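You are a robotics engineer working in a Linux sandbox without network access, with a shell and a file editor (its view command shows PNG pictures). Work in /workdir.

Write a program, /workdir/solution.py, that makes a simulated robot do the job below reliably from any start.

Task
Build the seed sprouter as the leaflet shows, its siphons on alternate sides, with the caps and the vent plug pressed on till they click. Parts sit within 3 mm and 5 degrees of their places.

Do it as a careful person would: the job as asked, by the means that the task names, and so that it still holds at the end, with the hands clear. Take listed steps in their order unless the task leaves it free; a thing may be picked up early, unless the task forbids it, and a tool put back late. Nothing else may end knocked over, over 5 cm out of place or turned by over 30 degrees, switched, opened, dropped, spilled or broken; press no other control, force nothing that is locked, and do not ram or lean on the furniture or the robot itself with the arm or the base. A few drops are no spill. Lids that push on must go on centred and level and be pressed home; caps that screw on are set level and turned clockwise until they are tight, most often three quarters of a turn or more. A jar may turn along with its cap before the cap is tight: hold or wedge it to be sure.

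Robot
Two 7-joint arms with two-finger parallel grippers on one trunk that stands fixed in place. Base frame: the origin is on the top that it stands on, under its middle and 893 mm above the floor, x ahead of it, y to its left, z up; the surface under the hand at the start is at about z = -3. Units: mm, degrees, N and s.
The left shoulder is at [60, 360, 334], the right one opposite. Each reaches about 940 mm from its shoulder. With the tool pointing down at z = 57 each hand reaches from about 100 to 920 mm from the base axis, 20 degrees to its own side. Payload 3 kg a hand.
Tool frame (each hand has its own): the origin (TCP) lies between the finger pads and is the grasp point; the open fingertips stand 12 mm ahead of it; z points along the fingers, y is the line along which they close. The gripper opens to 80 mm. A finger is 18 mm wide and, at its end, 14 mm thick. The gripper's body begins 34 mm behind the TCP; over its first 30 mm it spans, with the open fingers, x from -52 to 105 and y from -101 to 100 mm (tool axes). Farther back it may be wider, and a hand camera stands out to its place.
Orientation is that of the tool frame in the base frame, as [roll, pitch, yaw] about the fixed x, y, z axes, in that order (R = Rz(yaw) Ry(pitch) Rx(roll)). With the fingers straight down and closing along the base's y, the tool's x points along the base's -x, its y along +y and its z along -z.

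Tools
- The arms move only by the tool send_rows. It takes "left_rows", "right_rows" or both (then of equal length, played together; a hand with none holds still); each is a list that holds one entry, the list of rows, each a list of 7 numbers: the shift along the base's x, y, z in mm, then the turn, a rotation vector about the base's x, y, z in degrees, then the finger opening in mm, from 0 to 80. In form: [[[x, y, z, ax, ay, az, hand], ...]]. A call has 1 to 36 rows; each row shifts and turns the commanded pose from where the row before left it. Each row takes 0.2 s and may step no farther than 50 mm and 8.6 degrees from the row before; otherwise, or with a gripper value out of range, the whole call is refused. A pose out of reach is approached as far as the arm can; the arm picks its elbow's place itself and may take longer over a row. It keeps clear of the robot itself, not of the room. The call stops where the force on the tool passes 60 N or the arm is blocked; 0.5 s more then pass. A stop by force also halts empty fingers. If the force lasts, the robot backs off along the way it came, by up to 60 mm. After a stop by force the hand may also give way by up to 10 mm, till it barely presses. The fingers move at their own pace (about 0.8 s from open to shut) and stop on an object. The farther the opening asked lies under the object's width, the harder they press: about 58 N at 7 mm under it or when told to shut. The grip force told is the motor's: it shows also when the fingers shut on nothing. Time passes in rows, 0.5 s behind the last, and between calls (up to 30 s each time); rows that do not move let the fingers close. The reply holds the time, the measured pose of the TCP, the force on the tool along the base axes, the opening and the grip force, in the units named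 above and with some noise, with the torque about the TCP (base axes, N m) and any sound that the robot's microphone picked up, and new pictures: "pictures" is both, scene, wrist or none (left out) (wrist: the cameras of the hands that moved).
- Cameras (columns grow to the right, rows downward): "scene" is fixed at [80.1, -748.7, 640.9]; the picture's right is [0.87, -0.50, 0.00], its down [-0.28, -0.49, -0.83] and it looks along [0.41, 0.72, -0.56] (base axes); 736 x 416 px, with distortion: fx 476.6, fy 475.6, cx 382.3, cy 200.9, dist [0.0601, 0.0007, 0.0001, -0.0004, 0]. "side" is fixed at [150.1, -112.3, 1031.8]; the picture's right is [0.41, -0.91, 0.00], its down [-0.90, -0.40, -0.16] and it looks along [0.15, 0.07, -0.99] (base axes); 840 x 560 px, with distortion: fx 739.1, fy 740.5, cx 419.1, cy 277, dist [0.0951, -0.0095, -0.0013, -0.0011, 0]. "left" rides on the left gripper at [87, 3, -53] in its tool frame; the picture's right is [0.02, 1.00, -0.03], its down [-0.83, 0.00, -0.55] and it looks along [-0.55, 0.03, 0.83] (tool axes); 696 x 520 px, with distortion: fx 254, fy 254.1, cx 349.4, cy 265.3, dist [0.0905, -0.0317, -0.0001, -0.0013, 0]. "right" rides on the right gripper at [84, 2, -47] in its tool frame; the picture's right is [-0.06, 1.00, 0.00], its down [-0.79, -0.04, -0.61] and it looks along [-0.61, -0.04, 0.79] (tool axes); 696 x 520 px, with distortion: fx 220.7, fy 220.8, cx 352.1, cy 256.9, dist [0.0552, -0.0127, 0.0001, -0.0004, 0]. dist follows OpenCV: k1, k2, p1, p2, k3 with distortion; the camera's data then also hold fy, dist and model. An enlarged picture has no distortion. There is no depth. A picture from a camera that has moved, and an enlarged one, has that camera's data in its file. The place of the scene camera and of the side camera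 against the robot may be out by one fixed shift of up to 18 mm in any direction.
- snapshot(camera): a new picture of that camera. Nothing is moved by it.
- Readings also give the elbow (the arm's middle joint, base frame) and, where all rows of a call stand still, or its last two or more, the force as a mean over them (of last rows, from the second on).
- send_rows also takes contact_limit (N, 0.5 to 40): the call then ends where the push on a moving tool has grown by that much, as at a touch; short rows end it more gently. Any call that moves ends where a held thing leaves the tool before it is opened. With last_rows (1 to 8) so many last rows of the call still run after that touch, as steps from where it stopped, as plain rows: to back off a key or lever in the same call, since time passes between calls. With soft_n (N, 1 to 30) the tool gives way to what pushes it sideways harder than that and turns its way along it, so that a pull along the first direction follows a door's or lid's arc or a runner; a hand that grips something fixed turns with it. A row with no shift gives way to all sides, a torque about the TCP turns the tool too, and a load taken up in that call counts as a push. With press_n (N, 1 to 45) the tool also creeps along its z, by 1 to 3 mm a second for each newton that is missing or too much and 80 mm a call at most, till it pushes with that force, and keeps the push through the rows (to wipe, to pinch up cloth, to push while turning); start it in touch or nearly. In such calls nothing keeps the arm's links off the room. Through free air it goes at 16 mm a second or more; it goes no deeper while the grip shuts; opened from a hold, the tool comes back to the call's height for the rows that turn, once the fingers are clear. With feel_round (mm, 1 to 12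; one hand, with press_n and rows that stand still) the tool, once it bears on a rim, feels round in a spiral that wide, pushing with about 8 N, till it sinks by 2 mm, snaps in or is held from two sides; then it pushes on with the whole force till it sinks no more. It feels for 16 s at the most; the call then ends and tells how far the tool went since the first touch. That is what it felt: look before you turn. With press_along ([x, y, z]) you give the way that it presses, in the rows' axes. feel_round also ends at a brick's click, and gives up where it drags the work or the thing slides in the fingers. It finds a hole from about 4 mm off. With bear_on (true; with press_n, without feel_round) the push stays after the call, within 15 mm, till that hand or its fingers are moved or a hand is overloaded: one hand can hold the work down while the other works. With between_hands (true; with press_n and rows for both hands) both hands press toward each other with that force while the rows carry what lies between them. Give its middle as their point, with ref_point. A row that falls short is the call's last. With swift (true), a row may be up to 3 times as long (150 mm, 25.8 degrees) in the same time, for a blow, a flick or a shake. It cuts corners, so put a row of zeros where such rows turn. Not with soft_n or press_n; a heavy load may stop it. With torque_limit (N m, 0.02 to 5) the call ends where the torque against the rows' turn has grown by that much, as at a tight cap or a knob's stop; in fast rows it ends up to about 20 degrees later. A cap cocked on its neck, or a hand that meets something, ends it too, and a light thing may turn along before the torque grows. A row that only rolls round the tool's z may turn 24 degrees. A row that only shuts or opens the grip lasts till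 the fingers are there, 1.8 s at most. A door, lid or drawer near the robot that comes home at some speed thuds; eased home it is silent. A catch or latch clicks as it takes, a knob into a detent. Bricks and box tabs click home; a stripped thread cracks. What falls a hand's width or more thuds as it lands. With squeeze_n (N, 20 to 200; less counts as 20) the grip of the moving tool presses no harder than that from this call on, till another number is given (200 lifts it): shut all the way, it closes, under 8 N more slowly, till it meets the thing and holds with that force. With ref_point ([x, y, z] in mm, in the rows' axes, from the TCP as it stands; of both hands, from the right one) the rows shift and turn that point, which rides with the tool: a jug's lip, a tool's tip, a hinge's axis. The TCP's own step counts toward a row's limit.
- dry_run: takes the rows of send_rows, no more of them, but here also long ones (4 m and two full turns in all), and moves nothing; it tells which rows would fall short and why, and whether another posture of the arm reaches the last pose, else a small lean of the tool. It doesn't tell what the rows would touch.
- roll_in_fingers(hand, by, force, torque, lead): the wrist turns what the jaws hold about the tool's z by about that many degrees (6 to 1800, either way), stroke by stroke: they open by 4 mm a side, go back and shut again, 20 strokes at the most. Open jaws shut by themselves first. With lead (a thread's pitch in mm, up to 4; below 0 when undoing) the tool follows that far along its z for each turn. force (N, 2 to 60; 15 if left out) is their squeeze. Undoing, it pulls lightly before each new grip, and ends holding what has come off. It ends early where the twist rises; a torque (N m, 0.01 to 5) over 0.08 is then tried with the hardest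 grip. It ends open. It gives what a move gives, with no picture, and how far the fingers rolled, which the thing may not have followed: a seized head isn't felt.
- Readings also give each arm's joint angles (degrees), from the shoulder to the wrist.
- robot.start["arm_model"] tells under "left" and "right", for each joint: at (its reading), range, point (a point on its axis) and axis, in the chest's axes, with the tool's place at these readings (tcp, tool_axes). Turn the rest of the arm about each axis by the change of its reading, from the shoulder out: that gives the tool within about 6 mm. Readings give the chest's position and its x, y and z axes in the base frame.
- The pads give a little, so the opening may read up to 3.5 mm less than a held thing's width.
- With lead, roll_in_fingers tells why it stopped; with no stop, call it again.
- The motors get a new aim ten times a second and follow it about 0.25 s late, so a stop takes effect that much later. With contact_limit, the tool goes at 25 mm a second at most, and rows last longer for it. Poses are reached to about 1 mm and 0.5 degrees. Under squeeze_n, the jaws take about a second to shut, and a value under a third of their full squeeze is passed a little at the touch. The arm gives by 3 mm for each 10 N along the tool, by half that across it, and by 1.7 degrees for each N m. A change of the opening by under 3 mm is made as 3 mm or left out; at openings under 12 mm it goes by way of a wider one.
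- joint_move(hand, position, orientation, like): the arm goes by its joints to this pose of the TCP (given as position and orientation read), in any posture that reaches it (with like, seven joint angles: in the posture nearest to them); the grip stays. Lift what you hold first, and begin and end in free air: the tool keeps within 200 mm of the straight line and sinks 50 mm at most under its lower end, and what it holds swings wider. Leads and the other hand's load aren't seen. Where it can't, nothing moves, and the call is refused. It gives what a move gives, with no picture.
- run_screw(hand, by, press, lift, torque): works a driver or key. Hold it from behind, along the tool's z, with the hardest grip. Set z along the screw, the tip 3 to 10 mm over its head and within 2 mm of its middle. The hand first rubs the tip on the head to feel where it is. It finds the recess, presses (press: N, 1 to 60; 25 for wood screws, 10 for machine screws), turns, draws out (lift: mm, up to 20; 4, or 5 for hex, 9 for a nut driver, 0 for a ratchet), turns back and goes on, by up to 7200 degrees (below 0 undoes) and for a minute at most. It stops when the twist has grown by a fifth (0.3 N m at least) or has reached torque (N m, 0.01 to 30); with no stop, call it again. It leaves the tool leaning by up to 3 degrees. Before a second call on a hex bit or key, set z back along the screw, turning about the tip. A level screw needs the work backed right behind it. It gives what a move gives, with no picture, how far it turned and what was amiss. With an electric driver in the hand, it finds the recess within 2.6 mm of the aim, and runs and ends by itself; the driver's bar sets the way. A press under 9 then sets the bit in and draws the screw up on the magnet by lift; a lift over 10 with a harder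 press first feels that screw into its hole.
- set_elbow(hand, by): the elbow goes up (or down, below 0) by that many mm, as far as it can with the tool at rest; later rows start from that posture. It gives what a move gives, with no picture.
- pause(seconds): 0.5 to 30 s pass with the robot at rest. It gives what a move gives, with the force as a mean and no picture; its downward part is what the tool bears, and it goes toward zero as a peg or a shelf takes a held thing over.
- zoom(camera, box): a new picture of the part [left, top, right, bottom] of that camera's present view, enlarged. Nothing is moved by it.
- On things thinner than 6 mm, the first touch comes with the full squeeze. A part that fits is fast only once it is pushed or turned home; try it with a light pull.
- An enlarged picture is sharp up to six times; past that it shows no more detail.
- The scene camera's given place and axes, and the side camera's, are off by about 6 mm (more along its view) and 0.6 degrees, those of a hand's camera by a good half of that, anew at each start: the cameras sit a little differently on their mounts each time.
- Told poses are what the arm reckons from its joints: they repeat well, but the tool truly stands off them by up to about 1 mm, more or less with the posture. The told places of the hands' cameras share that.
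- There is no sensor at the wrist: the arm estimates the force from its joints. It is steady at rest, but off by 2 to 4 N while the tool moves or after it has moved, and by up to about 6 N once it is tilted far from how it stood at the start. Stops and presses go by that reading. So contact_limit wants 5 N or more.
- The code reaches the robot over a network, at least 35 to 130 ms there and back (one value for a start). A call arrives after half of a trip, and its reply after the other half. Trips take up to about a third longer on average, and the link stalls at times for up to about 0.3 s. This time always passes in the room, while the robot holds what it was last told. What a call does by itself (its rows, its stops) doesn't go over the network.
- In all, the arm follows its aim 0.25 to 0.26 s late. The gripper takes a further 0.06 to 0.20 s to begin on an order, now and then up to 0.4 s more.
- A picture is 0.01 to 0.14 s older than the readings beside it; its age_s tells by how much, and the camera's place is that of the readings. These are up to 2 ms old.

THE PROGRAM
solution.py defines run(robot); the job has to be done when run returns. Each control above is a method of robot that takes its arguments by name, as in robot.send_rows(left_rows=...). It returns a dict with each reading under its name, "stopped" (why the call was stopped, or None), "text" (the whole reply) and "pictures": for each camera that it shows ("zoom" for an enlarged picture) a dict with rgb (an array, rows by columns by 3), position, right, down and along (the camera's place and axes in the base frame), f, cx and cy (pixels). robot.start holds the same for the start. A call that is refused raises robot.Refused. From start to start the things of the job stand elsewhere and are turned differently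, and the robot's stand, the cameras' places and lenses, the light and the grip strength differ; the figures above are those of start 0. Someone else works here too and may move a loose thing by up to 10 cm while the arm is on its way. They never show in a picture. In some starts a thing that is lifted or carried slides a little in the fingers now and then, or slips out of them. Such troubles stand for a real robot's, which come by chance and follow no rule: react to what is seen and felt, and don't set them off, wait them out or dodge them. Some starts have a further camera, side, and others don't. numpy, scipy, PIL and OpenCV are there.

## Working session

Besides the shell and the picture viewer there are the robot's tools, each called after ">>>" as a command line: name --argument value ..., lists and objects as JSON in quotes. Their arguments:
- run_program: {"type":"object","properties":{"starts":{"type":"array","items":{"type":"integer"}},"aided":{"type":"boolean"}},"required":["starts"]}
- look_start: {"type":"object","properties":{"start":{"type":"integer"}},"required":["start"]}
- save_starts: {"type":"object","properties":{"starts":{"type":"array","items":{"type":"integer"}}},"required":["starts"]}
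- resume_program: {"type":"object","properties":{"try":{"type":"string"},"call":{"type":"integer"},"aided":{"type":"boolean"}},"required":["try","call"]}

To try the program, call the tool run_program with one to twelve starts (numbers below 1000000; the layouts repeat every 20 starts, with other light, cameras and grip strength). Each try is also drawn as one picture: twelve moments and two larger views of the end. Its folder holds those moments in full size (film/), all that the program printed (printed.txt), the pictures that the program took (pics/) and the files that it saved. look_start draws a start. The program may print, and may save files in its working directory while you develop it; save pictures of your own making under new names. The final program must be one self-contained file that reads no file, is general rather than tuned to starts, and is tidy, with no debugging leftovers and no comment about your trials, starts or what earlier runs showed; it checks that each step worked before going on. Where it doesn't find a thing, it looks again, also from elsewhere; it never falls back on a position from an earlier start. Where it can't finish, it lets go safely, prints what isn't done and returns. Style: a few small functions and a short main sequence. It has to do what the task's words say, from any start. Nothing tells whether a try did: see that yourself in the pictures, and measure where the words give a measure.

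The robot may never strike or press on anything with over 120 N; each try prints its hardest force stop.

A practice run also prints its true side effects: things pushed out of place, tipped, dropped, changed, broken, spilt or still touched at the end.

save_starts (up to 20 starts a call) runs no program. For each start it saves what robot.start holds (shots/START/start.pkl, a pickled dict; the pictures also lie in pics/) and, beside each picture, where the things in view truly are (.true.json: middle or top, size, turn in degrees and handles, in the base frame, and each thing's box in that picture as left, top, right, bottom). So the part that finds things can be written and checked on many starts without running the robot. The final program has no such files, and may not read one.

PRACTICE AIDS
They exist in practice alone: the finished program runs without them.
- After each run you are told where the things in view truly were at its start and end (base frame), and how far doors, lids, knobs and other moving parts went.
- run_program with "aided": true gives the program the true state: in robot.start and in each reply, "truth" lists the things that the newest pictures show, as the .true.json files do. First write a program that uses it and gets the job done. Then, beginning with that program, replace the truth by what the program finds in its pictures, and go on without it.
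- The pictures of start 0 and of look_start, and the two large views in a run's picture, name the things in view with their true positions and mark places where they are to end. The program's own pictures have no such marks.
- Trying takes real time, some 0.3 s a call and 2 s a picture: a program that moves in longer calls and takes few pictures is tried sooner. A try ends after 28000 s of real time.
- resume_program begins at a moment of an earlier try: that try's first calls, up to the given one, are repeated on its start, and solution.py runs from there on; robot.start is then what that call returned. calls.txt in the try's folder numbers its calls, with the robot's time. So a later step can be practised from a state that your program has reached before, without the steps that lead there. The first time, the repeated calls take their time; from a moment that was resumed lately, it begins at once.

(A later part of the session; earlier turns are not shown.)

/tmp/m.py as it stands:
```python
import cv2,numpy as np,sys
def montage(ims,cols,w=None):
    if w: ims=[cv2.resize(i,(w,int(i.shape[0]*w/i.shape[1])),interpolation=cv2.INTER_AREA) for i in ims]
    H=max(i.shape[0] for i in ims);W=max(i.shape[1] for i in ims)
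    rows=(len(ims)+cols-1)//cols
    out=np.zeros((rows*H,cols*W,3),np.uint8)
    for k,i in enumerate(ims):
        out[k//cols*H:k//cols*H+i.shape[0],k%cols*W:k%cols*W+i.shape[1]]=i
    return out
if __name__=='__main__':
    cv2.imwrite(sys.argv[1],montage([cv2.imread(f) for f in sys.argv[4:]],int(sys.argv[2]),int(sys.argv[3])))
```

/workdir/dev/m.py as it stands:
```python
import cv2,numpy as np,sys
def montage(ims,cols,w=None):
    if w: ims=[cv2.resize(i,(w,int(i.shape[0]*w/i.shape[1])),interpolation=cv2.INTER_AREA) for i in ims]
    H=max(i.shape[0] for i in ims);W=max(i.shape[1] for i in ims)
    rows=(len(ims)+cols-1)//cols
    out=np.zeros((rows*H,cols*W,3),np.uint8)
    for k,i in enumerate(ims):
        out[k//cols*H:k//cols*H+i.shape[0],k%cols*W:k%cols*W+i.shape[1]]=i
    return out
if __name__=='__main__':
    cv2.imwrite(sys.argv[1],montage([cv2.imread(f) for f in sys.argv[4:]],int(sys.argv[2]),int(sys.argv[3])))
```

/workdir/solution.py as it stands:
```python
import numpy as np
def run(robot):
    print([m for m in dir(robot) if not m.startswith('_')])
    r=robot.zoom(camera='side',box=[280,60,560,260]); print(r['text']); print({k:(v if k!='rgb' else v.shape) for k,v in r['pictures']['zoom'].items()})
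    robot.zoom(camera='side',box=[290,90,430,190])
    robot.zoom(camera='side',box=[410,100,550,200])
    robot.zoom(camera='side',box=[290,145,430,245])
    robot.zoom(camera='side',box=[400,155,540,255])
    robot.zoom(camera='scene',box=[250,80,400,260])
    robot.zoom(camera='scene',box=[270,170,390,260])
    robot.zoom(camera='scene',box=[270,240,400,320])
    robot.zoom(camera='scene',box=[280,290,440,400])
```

View /tmp/z.png

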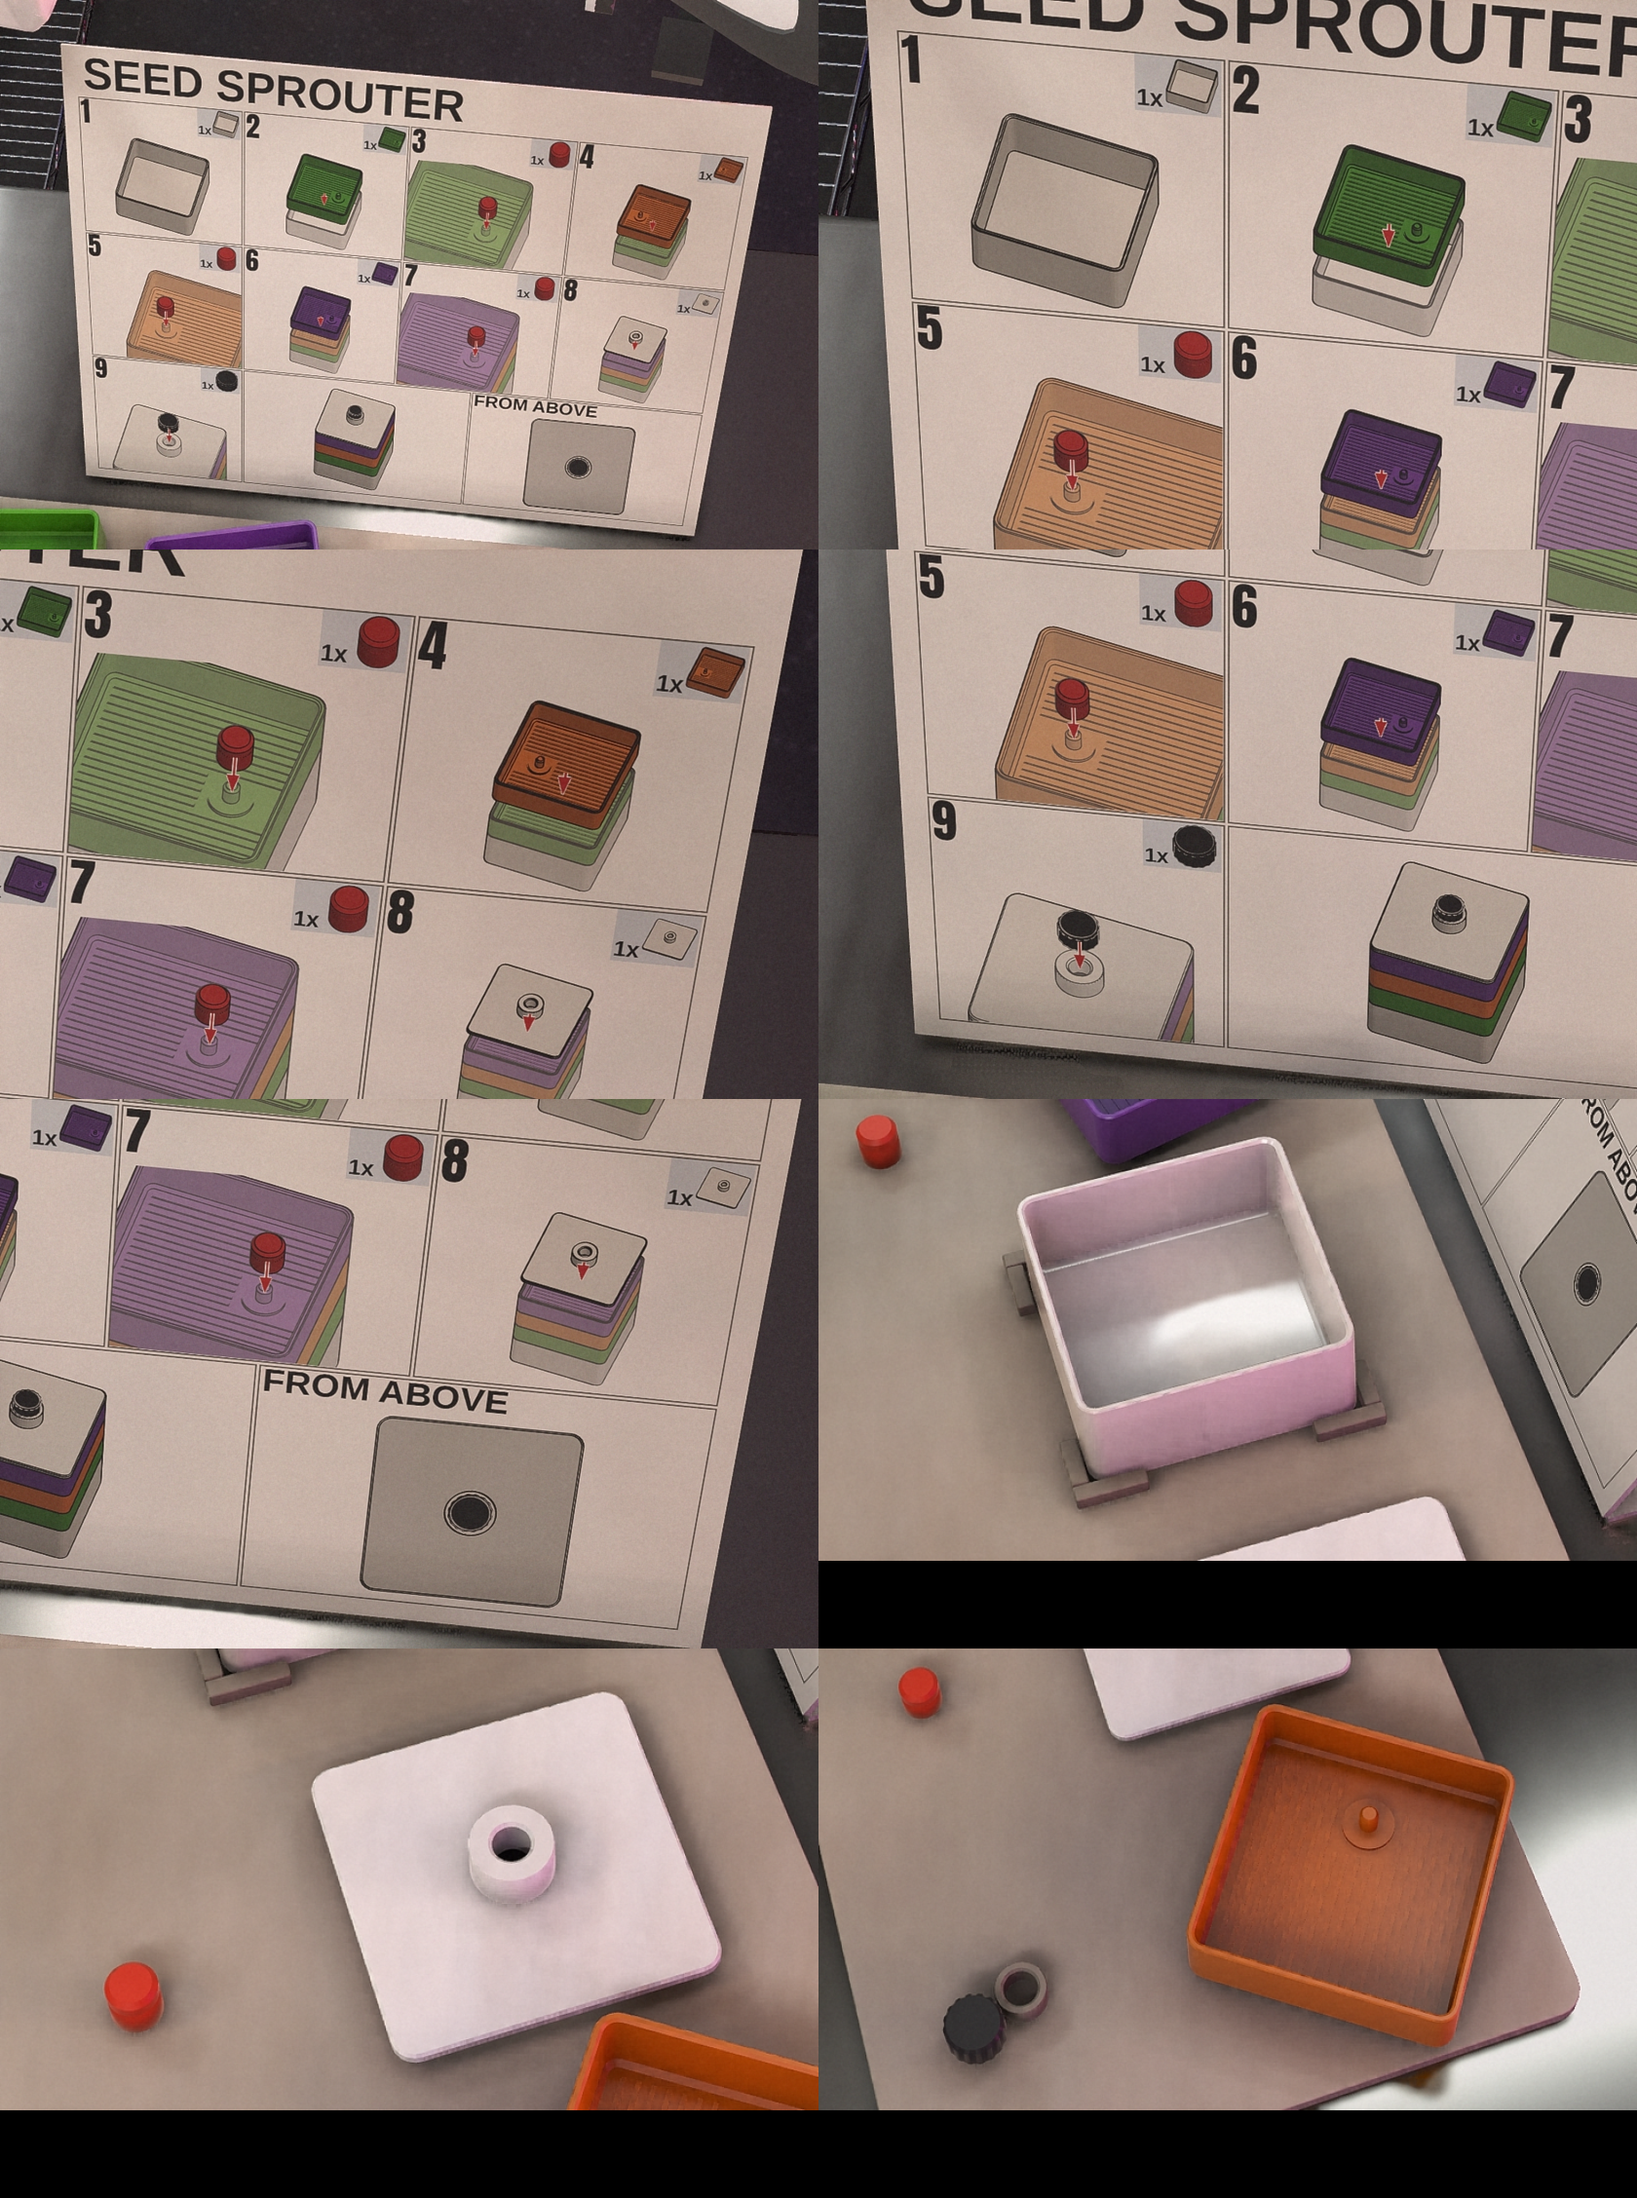

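>>> save_starts --starts '[20,21,22,23,26,28,29,46,48,49,66,68,32,34,54,1001,50006,70008,123457,999999]'

```text
shots/20: start.pkl, pics/000_scene.true.json, pics/000_right.true.json, pics/000_left.true.json, pics/000_side.true.json
shots/21: start.pkl, pics/000_scene.true.json, pics/000_right.true.json, pics/000_left.true.json, pics/000_side.true.json
shots/22: start.pkl, pics/000_scene.true.json, pics/000_right.true.json, pics/000_left.true.json, pics/000_side.true.json
shots/23: start.pkl, pics/000_scene.true.json, pics/000_right.true.json, pics/000_left.true.json, pics/000_side.true.json
shots/26: start.pkl, pics/000_scene.true.json, pics/000_right.true.json, pics/000_left.true.json, pics/000_side.true.json
shots/28: start.pkl, pics/000_scene.true.json, pics/000_right.true.json, pics/000_left.true.json, pics/000_side.true.json
shots/29: start.pkl, pics/000_scene.true.json, pics/000_right.true.json, pics/000_left.true.json, pics/000_side.true.json
shots/46: start.pkl, pics/000_scene.true.json, pics/000_right.true.json, pics/000_left.true.json, pics/000_side.true.json
shots/48: start.pkl, pics/000_scene.true.json, pics/000_right.true.json, pics/000_left.true.json, pics/000_side.true.json
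shots/49: start.pkl, pics/000_scene.true.json, pics/000_right.true.json, pics/000_left.true.json, pics/000_side.true.json
shots/66: start.pkl, pics/000_scene.true.json, pics/000_right.true.json, pics/000_left.true.json, pics/000_side.true.json
shots/68: start.pkl, pics/000_scene.true.json, pics/000_right.true.json, pics/000_left.true.json, pics/000_side.true.json
shots/32: start.pkl, pics/000_scene.true.json, pics/000_right.true.json, pics/000_left.true.json, pics/000_side.true.json
shots/34: start.pkl, pics/000_scene.true.json, pics/000_right.true.json, pics/000_left.true.json, pics/000_side.true.json
shots/54: start.pkl, pics/000_scene.true.json, pics/000_right.true.json, pics/000_left.true.json, pics/000_side.true.json
shots/1001: start.pkl, pics/000_scene.true.json, pics/000_right.true.json, pics/000_left.true.json, pics/000_side.true.json
shots/50006: start.pkl, pics/000_scene.true.json, pics/000_right.true.json, pics/000_left.true.json, pics/000_side.true.json
shots/70008: start.pkl, pics/000_scene.true.json, pics/000_right.true.json, pics/000_left.true.json, pics/000_side.true.json
shots/123457: start.pkl, pics/000_scene.true.json, pics/000_right.true.json, pics/000_left.true.json, pics/000_side.true.json
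shots/999999: start.pkl, pics/000_scene.true.json, pics/000_right.true.json, pics/000_left.true.json, pics/000_side.true.json
```

```bash
cd /workdir; cat > dev/truth.py <<'E'
import pickle,json,glob,numpy as np
def things(s):
    seen={}
    for f in glob.glob(f'/workdir/shots/{s}/pics/*.true.json'):
        for t in json.load(open(f))['things']:
            t.pop('box',None)
            if 'centre' in t: seen[(t['name'],tuple(t['centre']))]=t
    return [seen[k] for k in sorted(seen)]
if __name__=='__main__':
  import os
  for s in sorted(map(int,os.listdir('/workdir/shots')),key=lambda s:(s%20,s)):
    T=things(s); d=pickle.load(open(f'/workdir/shots/{s}/start.pkl','rb'))
    dish=[t for t in T if t['name']=='drip dish']
    o=f"{s:6d} {'S' if 'side' in d['pictures'] else '-'} "
    tilts=[t['tilt'] for t in T if t.get('tilt')]
    pl=[t for t in T if t['name']=='vent plug']
    if pl: o+=f"plugR {np.hypot(pl[0]['centre'][0]-60,pl[0]['centre'][1]+360):.0f} "
    if dish:
        c=np.array(dish[0]['centre'][:2]);a=np.radians(dish[0]['yaw']);R=np.array([[np.cos(a),np.sin(a)],[-np.sin(a),np.cos(a)]])
        o+=f"dish {c[0]:.0f},{c[1]:.0f},{dish[0]['yaw']:.0f} sz{dish[0]['size'][0]:.0f} z{dish[0]['foot_top_z'][0]:.0f}|"
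        for t in T:
            n=t['name'].split()[-1]
            if n in('tier','lid','cap','plug','leaflet','bottle'):
                p=R@(t['centre'][:2]-c); o+=f" {n[:2]} {p[0]:.0f},{p[1]:.0f}"
    print(o,tilts)
E
python3 dev/truth.py
```

```text
     0 S plugR 263  []
    20 S plugR 263 dish 350,-47,-81 sz110 z5| ca -156,-101 ca -188,-91 ca 159,-92 le 2,217 li -166,22 ti -321,16 ti 142,21 ti 316,26 pl 299,-75 []
     1 S plugR 186 dish 363,30,-99 sz109 z-2| bo -564,-97 ca 167,-111 ca -144,-94 ca -189,-90 le -25,230 li 297,29 ti 159,30 ti -145,26 ti -306,20 pl 301,-106 []
    21 S plugR 186 dish 363,30,-99 sz109 z-2| ca 167,-111 ca -144,-94 ca -189,-90 le -25,230 li 297,29 ti 159,30 ti -145,26 ti -306,20 pl 301,-106 []
  1001 S plugR 186 dish 363,30,-99 sz109 z-2| bo -564,-97 ca 167,-111 ca -144,-94 ca -189,-90 le -25,230 li 297,29 ti 159,30 ti -145,26 ti -306,20 pl 301,-106 []
     2 S plugR 155 dish 352,-55,-96 sz110 z-1| ca 173,-125 ca -159,-107 ca -217,-102 le 19,249 li 138,18 ti 276,23 ti -143,27 ti -285,40 pl 303,-107 []
    22 S plugR 155 dish 352,-55,-96 sz110 z-1| ca 173,-124 ca -159,-107 ca -217,-102 le 19,249 li 138,18 ti 276,23 ti -143,27 ti -285,40 pl 303,-107 []
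     3 S plugR 236 dish 342,-36,-77 sz108 z-1| ca -208,-107 ca -137,-101 ca 170,-105 le 40,223 li -300,23 ti -160,24 ti 160,24 ti 312,20 pl 274,-112 []
    23 S plugR 236 dish 342,-36,-77 sz108 z-1| ca -208,-107 ca -137,-101 ca 171,-105 le 41,222 li -300,23 ti -160,24 ti 160,24 ti 312,20 pl 274,-112 []
     4 S plugR 181 dish 356,29,-99 sz109 z4| bo -563,-103 ca 164,-88 ca -183,-100 ca -126,-90 le -19,223 li 315,19 ti 161,30 ti -157,24 ti -300,28 pl 303,-103 []
     5 S plugR 212 dish 362,-68,-87 sz109 z3| ca -214,-94 ca 175,-109 ca -134,-91 le 8,234 li -315,17 ti -165,11 ti 301,-5 ti 133,25 pl 301,-106 []
     6 S plugR 120 dish 324,-116,-95 sz107 z0| ca 177,-102 ca -127,-102 ca -209,-106 le 2,229 li 298,22 ti 150,27 ti -145,21 ti -305,25 pl 286,-124 []
    26 S plugR 120 dish 324,-116,-95 sz107 z0| ca 177,-102 ca -127,-102 ca -209,-106 le 2,229 li 298,22 ti 150,27 ti -145,21 ti -305,25 pl 286,-124 []
    46 S plugR 120 dish 324,-116,-95 sz107 z0| ca 177,-102 ca -127,-102 ca -209,-106 le 2,229 li 298,22 ti 150,27 ti -145,21 ti -305,25 pl 286,-124 []
    66 S plugR 120 dish 324,-116,-95 sz107 z0| ca 177,-102 ca -127,-102 ca -209,-106 le 2,229 li 298,22 ti 150,27 ti -145,21 ti -305,25 pl 286,-124 []
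 50006 S plugR 120 dish 324,-116,-95 sz107 z0| ca 177,-102 ca -127,-102 ca -209,-106 le 2,229 li 298,22 ti 150,27 ti -145,21 ti -305,25 pl 286,-124 []
     7 S plugR 234  []
     8 S plugR 125  []
    28 S plugR 125 dish 316,-107,-93 sz107 z1| bo -562,-104 ca 161,-119 ca -206,-102 ca -141,-92 le 72,237 li 288,8 ti 149,25 ti -156,14 ti -307,21 pl 281,-118 []
    48 S plugR 125 dish 316,-108,-93 sz107 z1| ca 160,-119 ca -207,-102 ca -142,-92 le 71,237 li 287,8 ti 148,25 ti -157,14 ti -308,21 pl 280,-119 []
    68 S plugR 125  []
 70008 S plugR 125  []
     9 S plugR 131 dish 359,-114,-100 sz110 z2| bo -564,-96 ca 154,-121 ca -130,-94 ca -197,-96 le 69,220 li 313,-8 ti 160,26 ti -155,31 ti -305,27 pl 280,-121 []
    29 S plugR 131 dish 359,-114,-100 sz110 z2| bo -564,-96 ca 155,-121 ca -130,-94 ca -197,-96 le 69,220 li 313,-8 ti 161,26 ti -154,31 ti -305,27 pl 280,-121 []
    49 S plugR 131 dish 359,-114,-100 sz110 z2| bo -564,-96 ca 154,-121 ca -130,-94 ca -197,-96 le 69,220 li 313,-8 ti 160,26 ti -155,31 ti -305,27 pl 280,-121 []
    10 S plugR 196 dish 347,-66,-88 sz109 z-1| ca -207,-110 ca -123,-92 ca 166,-99 le -14,247 li 147,25 ti -132,16 ti -298,22 ti 316,16 pl 303,-102 []
    11 S plugR 207 dish 334,-61,-83 sz108 z1| ca -220,-100 ca -146,-106 ca 153,-132 le 28,229 li 305,-0 ti -312,23 ti -161,20 ti 140,24 pl 298,-104 []
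    12 S plugR 208 dish 317,67,-102 sz108 z0| bo -564,-98 ca 170,-100 ca -142,-99 ca -192,-91 le 109,238 li 316,-3 ti 146,17 ti -142,28 ti -293,13 pl 275,-94 []
    32 S plugR 208 dish 317,67,-102 sz108 z0| bo -564,-98 ca 170,-100 ca -142,-99 ca -192,-91 le 109,238 li 316,-3 ti 146,17 ti -142,28 ti -293,13 pl 275,-94 []
    13 S plugR 197 dish 341,-45,-83 sz108 z1| ca -210,-106 ca -134,-96 ca 163,-111 le -73,220 li 157,15 ti -299,29 ti -155,30 ti 300,36 pl 311,-123 []
    14 S plugR 277 dish 370,117,-103 sz108 z2| bo -564,-95 ca 154,-86 ca -128,-101 ca -186,-104 le 11,234 li 299,26 ti 135,27 ti -132,19 ti -298,31 pl 279,-88 []
    34 S plugR 277 dish 370,117,-103 sz108 z2| bo -564,-95 ca 154,-86 ca -128,-101 ca -186,-104 le 11,234 li 298,26 ti 135,27 ti -132,19 ti -298,31 pl 279,-88 []
    54 S plugR 277 dish 370,117,-103 sz108 z2| bo -564,-95 ca 154,-86 ca -128,-101 ca -186,-104 le 11,234 li 298,26 ti 135,27 ti -132,19 ti -298,31 pl 279,-88 []
    15 S plugR 252 dish 368,-32,-81 sz110 z6| bo -564,-101 ca -149,-101 ca -192,-90 ca 150,-80 le 44,236 li 153,28 ti -311,6 ti -160,15 ti 323,-1 pl 304,-105 []
    16 S plugR 162 dish 345,-89,-90 sz108 z2| ca -210,-105 ca -141,-94 ca 149,-84 le 65,231 li 288,19 ti -277,22 ti -149,23 ti 139,28 pl 281,-123 []
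    17 S plugR 199 dish 356,-107,-90 sz110 z1| ca -180,-99 ca -137,-95 ca 138,-91 le -44,222 li 313,21 ti -308,9 ti 168,11 ti -160,14 pl 304,-104 []
123457 S plugR 200 dish 356,-106,-90 sz110 z1| ca -179,-100 ca -136,-95 ca 139,-91 le -43,222 li 313,21 ti -307,8 ti 169,11 ti -159,14 pl 305,-103 []
    18 S plugR 191 dish 335,-57,-82 sz108 z7| ca -178,-100 ca -145,-104 ca 158,-95 le 9,245 li 306,5 ti -298,18 ti -143,20 ti 172,19 pl 281,-124 []
    19 S plugR 191 dish 334,-93,-87 sz107 z1| ca -205,-102 ca -132,-90 ca 178,-105 le -49,238 li 308,-10 ti -307,23 ti -150,26 ti 165,22 pl 298,-102 []
999999 S plugR 192 dish 334,-93,-87 sz107 z1| ca -205,-102 ca -132,-90 ca 178,-105 le -50,239 li 308,-10 ti -307,23 ti -151,26 ti 165,22 pl 298,-101 []
```

```bash
cd /workdir; cat > dev/base.py <<'E'
import numpy as np, pickle
from scipy.spatial.transform import Rotation as Rot
DOWN=np.diag([-1.,1,-1])
def rz(a): return Rot.from_euler('z',a,degrees=True).as_matrix()
def ry(a): return Rot.from_euler('y',a,degrees=True).as_matrix()
def rx(a): return Rot.from_euler('x',a,degrees=True).as_matrix()
def tool(yaw,tilt=0): return rz(yaw)@ry(tilt)@DOWN
class Arm:
    def __init__(s,robot,name):
        s.robot=robot;s.name=name;s.read(robot.start);s.open=80 if s.w>70 else 0
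    def read(s,r):
        n=s.name;s.r=r
        s.p=np.array(r[n+'_position']);s.R=Rot.from_euler('xyz',r[n+'_orientation'],degrees=True).as_matrix();s.w=r[n+'_grip_width'];s.f=np.array(r[n+'_force']);s.q=np.array(r[n+'_joint angles'])
    def rows(s,rows,**k):
        r=s.robot.send_rows(**{s.name+'_rows':[[[float(v) for v in x] for x in rows]]},**k);s.read(r)
        if r['stopped']: print('STOP',r['stopped'])
        return r
    def go(s,p,R=None,step=40,turn=8,**k):
        R=s.R if R is None else R
        d=np.array(p)-s.p;v=Rot.from_matrix(R@s.R.T).as_rotvec(degrees=True)
        n=int(max(1,np.ceil(np.linalg.norm(d)/step),np.ceil(np.linalg.norm(v)/turn)))
        rows=[[*(d/n),*(v/n),s.open]]*n
        for i in range(0,n,36): r=s.rows(rows[i:i+36],**k)
        print(s.name,'go',np.round(p,1),'err',np.round(s.p-p,1),np.round(Rot.from_matrix(R@s.R.T).as_rotvec(degrees=True),2),'F',s.f,'q',s.q,'w',s.w)
        return r
    def grip(s,w,**k):
        s.open=w;r=s.rows([[0]*6+[w]]*3,**k);print('grip',w,s.w,r[s.name+'_gripper_force'],s.f);return r
    def snap(s): return s.robot.snapshot(camera=s.name)['pictures'][s.name]
def proj(c,P):
    d=np.array(P)-c['position'];x=d@c['right']/(d@c['along']);y=d@c['down']/(d@c['along'])
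    k=c.get('dist',np.zeros(5));r2=x*x+y*y;g=1+k[0]*r2+k[1]*r2*r2
    return np.array([c['f']*x*g+c['cx'],c['f']*y*g+c['cy']]),d@c['along']
def zoom_at(robot,name,c,P,r):
    u,z=proj(c,P);h=max(c['f']*r/z,c['rgb'].shape[0]/12);w=h*c['rgb'].shape[1]/c['rgb'].shape[0]
    H,W=c['rgb'].shape[:2]
    return robot.zoom(camera=name,box=[max(0,int(u[0]-w)),max(0,int(u[1]-h)),min(W,int(u[0]+w)),min(H,int(u[1]+h))])['pictures']['zoom']
E
cat dev/base.py - > solution.py <<'E'
def run(robot):
    L=Arm(robot,'left');R=Arm(robot,'right')
    r=L.go([400,250,300],tool(0,30));print(r['text']); L.snap()
    r=R.go([400,-150,300],tool(0,30));R.snap()
    print(robot.snapshot(camera='right').keys())
    print(robot.dry_run(right_rows=[[[-143,-219,-280,0,-30,0,80]]]))
    print(robot.dry_run(right_rows=[[[-143,-219,-280,0,0,0,80]]]))
    print(robot.dry_run(right_rows=[[[-220,-239,-280,0,0,0,80]]]))
    R.go([350,-199,110],tool(0));c=R.snap();zoom_at(robot,'right',c,[375,-199,14],70)
    R.go([390,-338,110],tool(0));c=R.snap();zoom_at(robot,'right',c,[413,-338,19],70)
    # lid
    R.go([375,-199,100],tool(0)); R.grip(50); R.go([375,-199,27]); r=R.grip(0); print(r['text']); R.snap()
    R.go([375,-199,150]); R.snap()
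    R.go([375,-100,250],tool(0))
    L.go([340,100,200],tool(-90,-60)); c=L.snap(); zoom_at(robot,'left',c,[375,-100,240],60)
    zoom_at(robot,'left',c,[375,-100,300],160)
    L.go([340,250,300],tool(0,0))
    R.go([375,-199,150]);R.go([375,-199,27.5]);R.grip(50);R.go([375,-199,150])
    # tier
    a=np.radians(62); g=np.array([413,-338])-52*np.array([np.cos(a),np.sin(a)])
    R.grip(30);R.go([*g,150],tool(62-90));R.go([*g,30]);R.snap();r=R.grip(0);print(r['text']);R.snap()
    R.go([*g,150]);r=robot.pause(seconds=1);print(r['text']);R.snap()
    R.go([375,-150,250],tool(0))
    L.go([340,100,200],tool(-90,-60)); c=L.snap(); zoom_at(robot,'left',c,[375,-100,240],60)
    zoom_at(robot,'scene',robot.start['pictures']['scene'],[375,-100,240],100)
    L.go([340,250,300],tool(0,0))
    R.go([*g,150],tool(62-90));R.go([*g,30.5]);R.grip(30);R.go([*g,150])
    # cap
    R.grip(40);R.go([251,-220,100],tool(30));c=R.snap();zoom_at(robot,'right',c,[251,-220,9],30)
    R.go([251,-220,17]);r=R.grip(0);c=R.snap()
    R.go([251,-220,100]);R.go([375,-100,250],tool(0));c=R.snap();zoom_at(robot,'right',c,[375,-100,242],30)
    R.go([375,-50,250],rx(50)@tool(0))
    L.go([340,100,200],tool(-90,-60)); c=L.snap(); zoom_at(robot,'left',c,[375,-45,245],20)
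    L.go([340,250,300],tool(0,0))
E
```

```text
(no output)
```

>>> run_program --starts '[13]'

```text
start 13: the program ran to its end; ended at 75 s after 66 calls; force stops 0; side effects: none; picture: runs/005_start13/film.png
truly, at the start (base frame, mm): sprouting tier middle [333.0, 255.0, 19.0], turned 103.0 degrees; sprouting tier middle [413.0, -338.0, 19.0], turned 62.0 degrees; sprouting tier middle [352.0, 113.0, 19.0], turned 110.0 degrees; sprouter lid middle [375.0, -199.0, 14.0], turned 97.0 degrees; siphon cap middle [210.0, 150.0, 9.0], turned -58.0 degrees; siphon cap middle [229.0, 76.0, 9.0], turned 119.0 degrees; siphon cap middle [251.0, -220.0, 9.0], turned 121.0 degrees; vent plug middle [257.0, -369.0, 12.0], turned -170.0 degrees; sprouter leaflet middle [551.0, 54.0, 119.0], turned -83.0 degrees; misting bottle trigger middle [203.0, 500.0, 177.0], turned to -0.0 degrees (shut 0.0, open 20.0); drip dish middle [341.0, -45.0, 25.0], turned -83.0 degrees; sprouter kit board middle [312.0, -49.0, 2.0], turned -83.0 degrees
truly, at the end (base frame, mm): sprouting tier middle [333.0, 255.0, 19.0], turned 103.0 degrees; sprouting tier middle [413.0, -337.0, 19.0], turned 62.0 degrees; sprouting tier middle [352.0, 113.0, 19.0], turned 110.0 degrees; sprouter lid middle [376.0, -199.0, 14.0], turned 98.0 degrees; siphon cap middle [210.0, 150.0, 9.0], turned -58.0 degrees; siphon cap middle [229.0, 76.0, 9.0], turned 119.0 degrees; siphon cap middle [251.0, -220.0, 9.0], turned 121.0 degrees; vent plug middle [257.0, -369.0, 12.0], turned -170.0 degrees; drip dish middle [341.0, -45.0, 25.0], turned -83.0 degrees; sprouter kit board middle [312.0, -49.0, 2.0], turned -83.0 degrees; sprouter leaflet middle [551.0, 54.0, 119.0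], turned -83.0 degrees; misting bottle trigger middle [203.0, 500.0, 177.0], turned to -0.0 degrees (shut 0.0, open 20.0); misting bottle middle [173.0, 501.0, 107.0], turned 177.0 degrees
truly, parts that move: misting bottle trigger turns from 0 (shut) to 20 (open) degrees: -0 at the start, -0 to -0 on the way, -0 at the end
 [-0.72, 0.35, -0.34]
left_torque: [0.03, -0.07, 0.02]
left_grip_width: 79.9
left_gripper_force: 0.1
left_joint angles: [-25.6, -60.6, 43.6, 160.4, 38.2, 75.4, -11.7]
left_elbow: [-137.0, 202.0, 540.9]
right_position: [389.2, -383.8, 149.6]
right_orientation: [-180.0, -0.3, 151.8]
right_force: [1.5, 0.5, -2.0]
right_mean force: [1.5, 0.51, -2.05]
right_torque: [-0.13, 0.19, 0.01]
right_grip_width: 2.9
right_gripper_force: 48.4
right_joint angles: [-7.7, -15.8, 4.2, 168.4, 2.7, 27.6, 22.1]
right_elbow: [54.0, -353.0, 661.2]
chest position: [0.2, 0.2, 334.0]
chest axes: [[1.0, 0.0, 0.0], [0.0, 1.0, 0.0], [0.0, 0.0, 1.0]]
right go [ 375 -150  250] err [0.1 0.5 0.9] [-0.1  0.1 -0. ] F [ 0.8  0.  -3.5] q [ 17.  -24.1  17.4 155.6   9.5  47.7  26.6] w 2.9
left go [340 100 200] err [-0.2  0.7 -0.2] [0.   0.2  0.25] F [-2.   0.1 -1.3] q [  -6.7  -18.    33.6  165.9   99.9   60.3 -144.7] w 79.9
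left go [340 250 300] err [-1.   0.8  0.9] [ 0.3  0.1 -0.3] F [ 0.  -1.2 -1.1] q [-25.3 -60.5  43.1 160.6  38.2  75.3 -11.6] w 79.9
right go [ 388.6 -383.9  150. ] err [-0.1 -0.8 -0.9] [-0.09  0.05 -0.1 ] F [ 1.3  1.5 -2.2] q [ -6.  -15.8   2.  168.8   1.4  26.9  22.6] w 2.9
right go [ 388.6 -383.9   30.5] err [0.4 0.1 0.7] [ 0.05  0.09 -0.1 ] F [ 2.3  0.7 -2.8] q [ -4.9  13.8   0.2 165.7  -2.    0.4  25.1] w 2.9
grip 30 29.9 0.2 [ 1.2  0.9 -1.2]
right go [ 388.6 -383.9  150. ] err [-0.3  0.4 -1. ] [0. 0. 0.] F [ 0.9  0.5 -1.8] q [ -6.1 -15.9   2.4 168.9   1.5  26.8  22.7] w 29.9
grip 40 40.0 0.0 [ 0.7  1.6 -2.3]
right go [ 251 -220  100] err [ 59. -70.  21.] [ 0.06 -0.19 24.7 ] F [ 0.9  1.2 -2.8] q [-40.6 -74.   87.2 173.7  85.3  74.5 -39.3] w 40.0
right go [ 251 -220   17] err [ 59.2 -68.9 103.2] [ 0.1   0.01 -0.  ] F [ 0.8  0.3 -2.6] q [-40.6 -74.9  87.7 173.6  85.8  75.4 -39.2] w 40.0
grip 0 0.0 37.2 [ 1.2  0.9 -1.2]
right go [ 251 -220  100] err [ 58.6 -68.9  19.8] [0. 0. 0.] F [ 1.2  0.9 -1.2] q [-40.4 -74.9  87.7 173.7  85.9  75.3 -39.1] w 0.0
right go [ 375 -100  250] err [-0.9 -0.2  0.5] [0.3 0.1 0. ] F [ 0.6  1.9 -0.4] q [-39.6 -65.9  72.1 145.1  61.7  79.8  -6. ] w 0.0
right go [375 -50 250] err [-0.4 -0.1 -0.2] [-0.3  0.2  0.2] F [ 1.5  0.5 -1.7] q [-36.9 -47.2  67.9 156.7 102.8  78.4 -31.2] w 0.0
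left go [340 100 200] err [ 0.7 -0.5 -0.4] [ 0.2   0.5  -0.07] F [-1.5  0.8 -1.3] q [  -4.5  -17.4   31.7  165.8  100.5   59.4 -145.3] w 79.9
left go [340 250 300] err [0.6 0.8 1.1] [ 0.  -0.3 -0.3] F [-1.4 -0.2 -0.9] q [-24.8 -59.2  42.6 160.2  37.1  74.7 -10.8] w 79.9
```

```bash
cd /workdir; grep -v -E "^(left_|right_|chest|clock)" runs/005_start13/printed.txt | head -32 | cut -c1-900; ls runs/005_start13/pics/*.png | xargs -n1 basename | tr '\n' ' '; python3 dev/m.py /tmp/z.png 3 640 $(ls runs/005_start13/pics/*.png | tail -n +5 | head -12)
```

```text
left go [400 250 300] err [ 0.2 -0.4  0. ] [-0.35  0.3  -0.2 ] F [ 0.9 -0.1  1.2] q [  7.8 -12.6   6.1 135.2   7.8  86.5  11.2] w 79.9
left joints allow a turn about the tool's z of: [220.0, -110.0]
right go [ 400 -150  300] err [-0.7  0.1 -0.4] [-0.09  0.2   0.05] F [ 1.9  1.5 -0.6] q [ 20.   -6.9   5.4 129.6  13.1  84.9  20.9] w 79.9
dict_keys(['stopped', 'text', 'taken', 'pictures'])
{'stopped': None, 'text': "right hand would fall short: row 1 (row 1: the arm would meet the robot's body; short by 87.0 mm and 7.0 degrees; no clear posture reaches the last pose from here; it does with the tool turned by [-11.0, 11.0, 0.0] degrees about the base axes)", 'right hand would fall short': "row 1 (row 1: the arm would meet the robot's body; short by 87.0 mm and 7.0 degrees; no clear posture reaches the last pose from here; it does with the tool turned by [-11.0, 11.0, 0.0] degrees about the base axes)", 'pictures': {}}
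{'stopped': None, 'text': 'every row is in reach', 'every row is in reach': '', 'pictures': {}}
{'stopped': None, 'text': "right hand would fall short: row 1 (row 1: the arm would meet the robot's body; short by 64.0 mm and 0.0 degrees; no clear posture reaches the last pose from here; it does with the tool turned by [0.0, 30.0, 0.0] degrees about the base axes)", 'right hand would fall short': "row 1 (row 1: the arm would meet the robot's body; short by 64.0 mm and 0.0 degrees; no clear posture reaches the last pose from here; it does with the tool turned by [0.0, 30.0, 0.0] degrees about the base axes)", 'pictures': {}}
right go [ 350 -199  110] err [0.3 0.  0.4] [ 0.3 -0.1  0.4] F [ 1.4  0.9 -1.8] q [ 18.6  -6.4  11.6 168.2   3.6  18.4  27.1] w 79.9
right go [ 390 -338  110] err [ 0.2 -0.7  0.5] [-0.2 -0.  -0.1] F [ 0.8  2.7 -0.3] q [  6.7  -6.5  -3.3 168.6  -0.5  18.    3.7] w 79.9
right go [ 375 -199  100] err [ 0.1  0.4 -0.4] [-0.1 -0.  -0.2] F [ 0.8  0.7 -1.1] q [ 17.1  -0.9  10.2 164.4   1.   16.5  26.2] w 79.9
grip 50 50.0 0.1 [ 0.9  0.9 -1.1]
right go [ 375 -199   27] err [-0.4 -0.7  0.6] [ 0.  -0.1 -0. ] F [ 0.4  1.6 -0.9] q [ 21.5  16.2   2.4 161.3 -11.6   2.7  35.3] w 50.0
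grip 0 26.3 47.9 [0.9 1.7 0.1]
right joints allow a turn about the tool's z of: [140.0, -290.0]
right go [ 375 -199  150] err [ 0.1  1.2 -0.1] [0. 0. 0.] F [ 0.6  0.8 -1. ] q [ 15.  -11.9  13.6 164.2   6.3  27.6  22.5] w 26.3
right go [ 375 -100  250] err [-0.1 -0.1 -0.3] [ 0.1  0.1 -0.1] F [ 1.6  1.6 -1. ] q [ 22.2 -18.2  17.6 150.6   7.3  47.   33.9] w 26.3
left go [340 100 200] err [-0.6  0.4  0.7] [-0.3   0.25  0.37] F [-0.9  0.7 -1.8] q [  55.1  -17.2  -28.1  165.5   94.    43.4 -146.4] w 79.9
left go [340 250 300] err [-0.5  0.4  0.5] [-0.3  0.1 -0.2] F [-0.4 -0.1 -1. ] q [-25.8 -60.7  43.7 160.4  38.1  75.5 -11.6] w 79.9
right go [ 375 -199  150] err [-0.1 -0.7  0. ] [-0.1 -0.  -0. ] F [ 1.2  1.6 -2.8] q [ 16.8 -12.1  11.4 164.5   5.1  27.3  23.4] w 26.3
right go [ 375.  -199.    27.5] err [0.  0.4 1.2] [0. 0. 0.] F [1.1 0.7 0.2] q [ 20.7  16.    2.5 161.1 -15.7   2.9  38.7] w 26.3
grip 50 50.0 0.1 [ 1.1  0.  -0.5]
right go [ 375 -199  150] err [-0.5  0.   0.9] [-0.1  0.1 -0. ] F [ 1.8  0.3 -0.6] q [ 12.7 -12.6  16.2 164.6   7.5  27.5  21.8] w 50.0
grip 30 30.2 0.0 [ 1.8  0.3 -0.6]
right go [ 388.6 -383.9  150. ] err [ 0.   0.2 -0.7] [-0.23 -0.22  0.2 ] F [ 2.4  1.5 -0.9] q [ -6.6 -15.8   2.9 168.6   2.3  27.5  22.4] w 30.2
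right go [ 388.6 -383.9   30. ] err [ 0.6 -0.5 -0.4] [ 0.04 -0.14 -0.  ] F [ 0.1  1.5 -0.4] q [ -6.   14.1   0.9 165.3  -2.6   0.9  25.7] w 30.2
grip 0 2.9 47.8 [ 0.8  1.9 -0.4]
right joints allow a turn about the tool's z of: [140.0, -290.0]
right go [ 388.6 -383.9  150. ] err [ 0.7  0.1 -0.3] [0. 0. 0.] F [ 1.6  0.5 -2. ] q [ -7.7 -15.8   4.2 168.4   2.7  27.6  22.1] w 2.9
right go [ 375 -150  250] err [0.1 0.5 0.9] [-0.1  0.1 -0. ] F [ 0.8  0.  -3.5] q [ 17.  -24.1  17.4 155.6   9.5  47.7  26.6] w 2.9
left go [340 100 200] err [-0.2  0.7 -0.2] [0.   0.2  0.25] F [-2.   0.1 -1.3] q [  -6.7  -18.    33.6  165.9   99.9   60.3 -144.7] w 79.9
left go [340 250 300] err [-1.   0.8  0.9] [ 0.3  0.1 -0.3] F [ 0.  -1.2 -1.1] q [-25.3 -60.5  43.1 160.6  38.2  75.3 -11.6] w 79.9
right go [ 388.6 -383.9  150. ] err [-0.1 -0.8 -0.9] [-0.09  0.05 -0.1 ] F [ 1.3  1.5 -2.2] q [ -6.  -15.8   2.  168.8   1.4  26.9  22.6] w 2.9
000_left.png 000_right.png 000_scene.png 000_side.png 002_left.png 004_right.png 005_right.png 011_right.png 012_zoom.png 014_right.png 015_zoom.png 021_right.png 023_right.png 027_left.png 028_zoom.png 029_zoom.png 040_right.png 042_right.png 046_right.png 050_left.png 051_zoom.png 052_zoom.png 062_right.png 063_zoom.png 067_right.png 070_right.png 071_zoom.png 075_left.png 076_zoom.png 
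```

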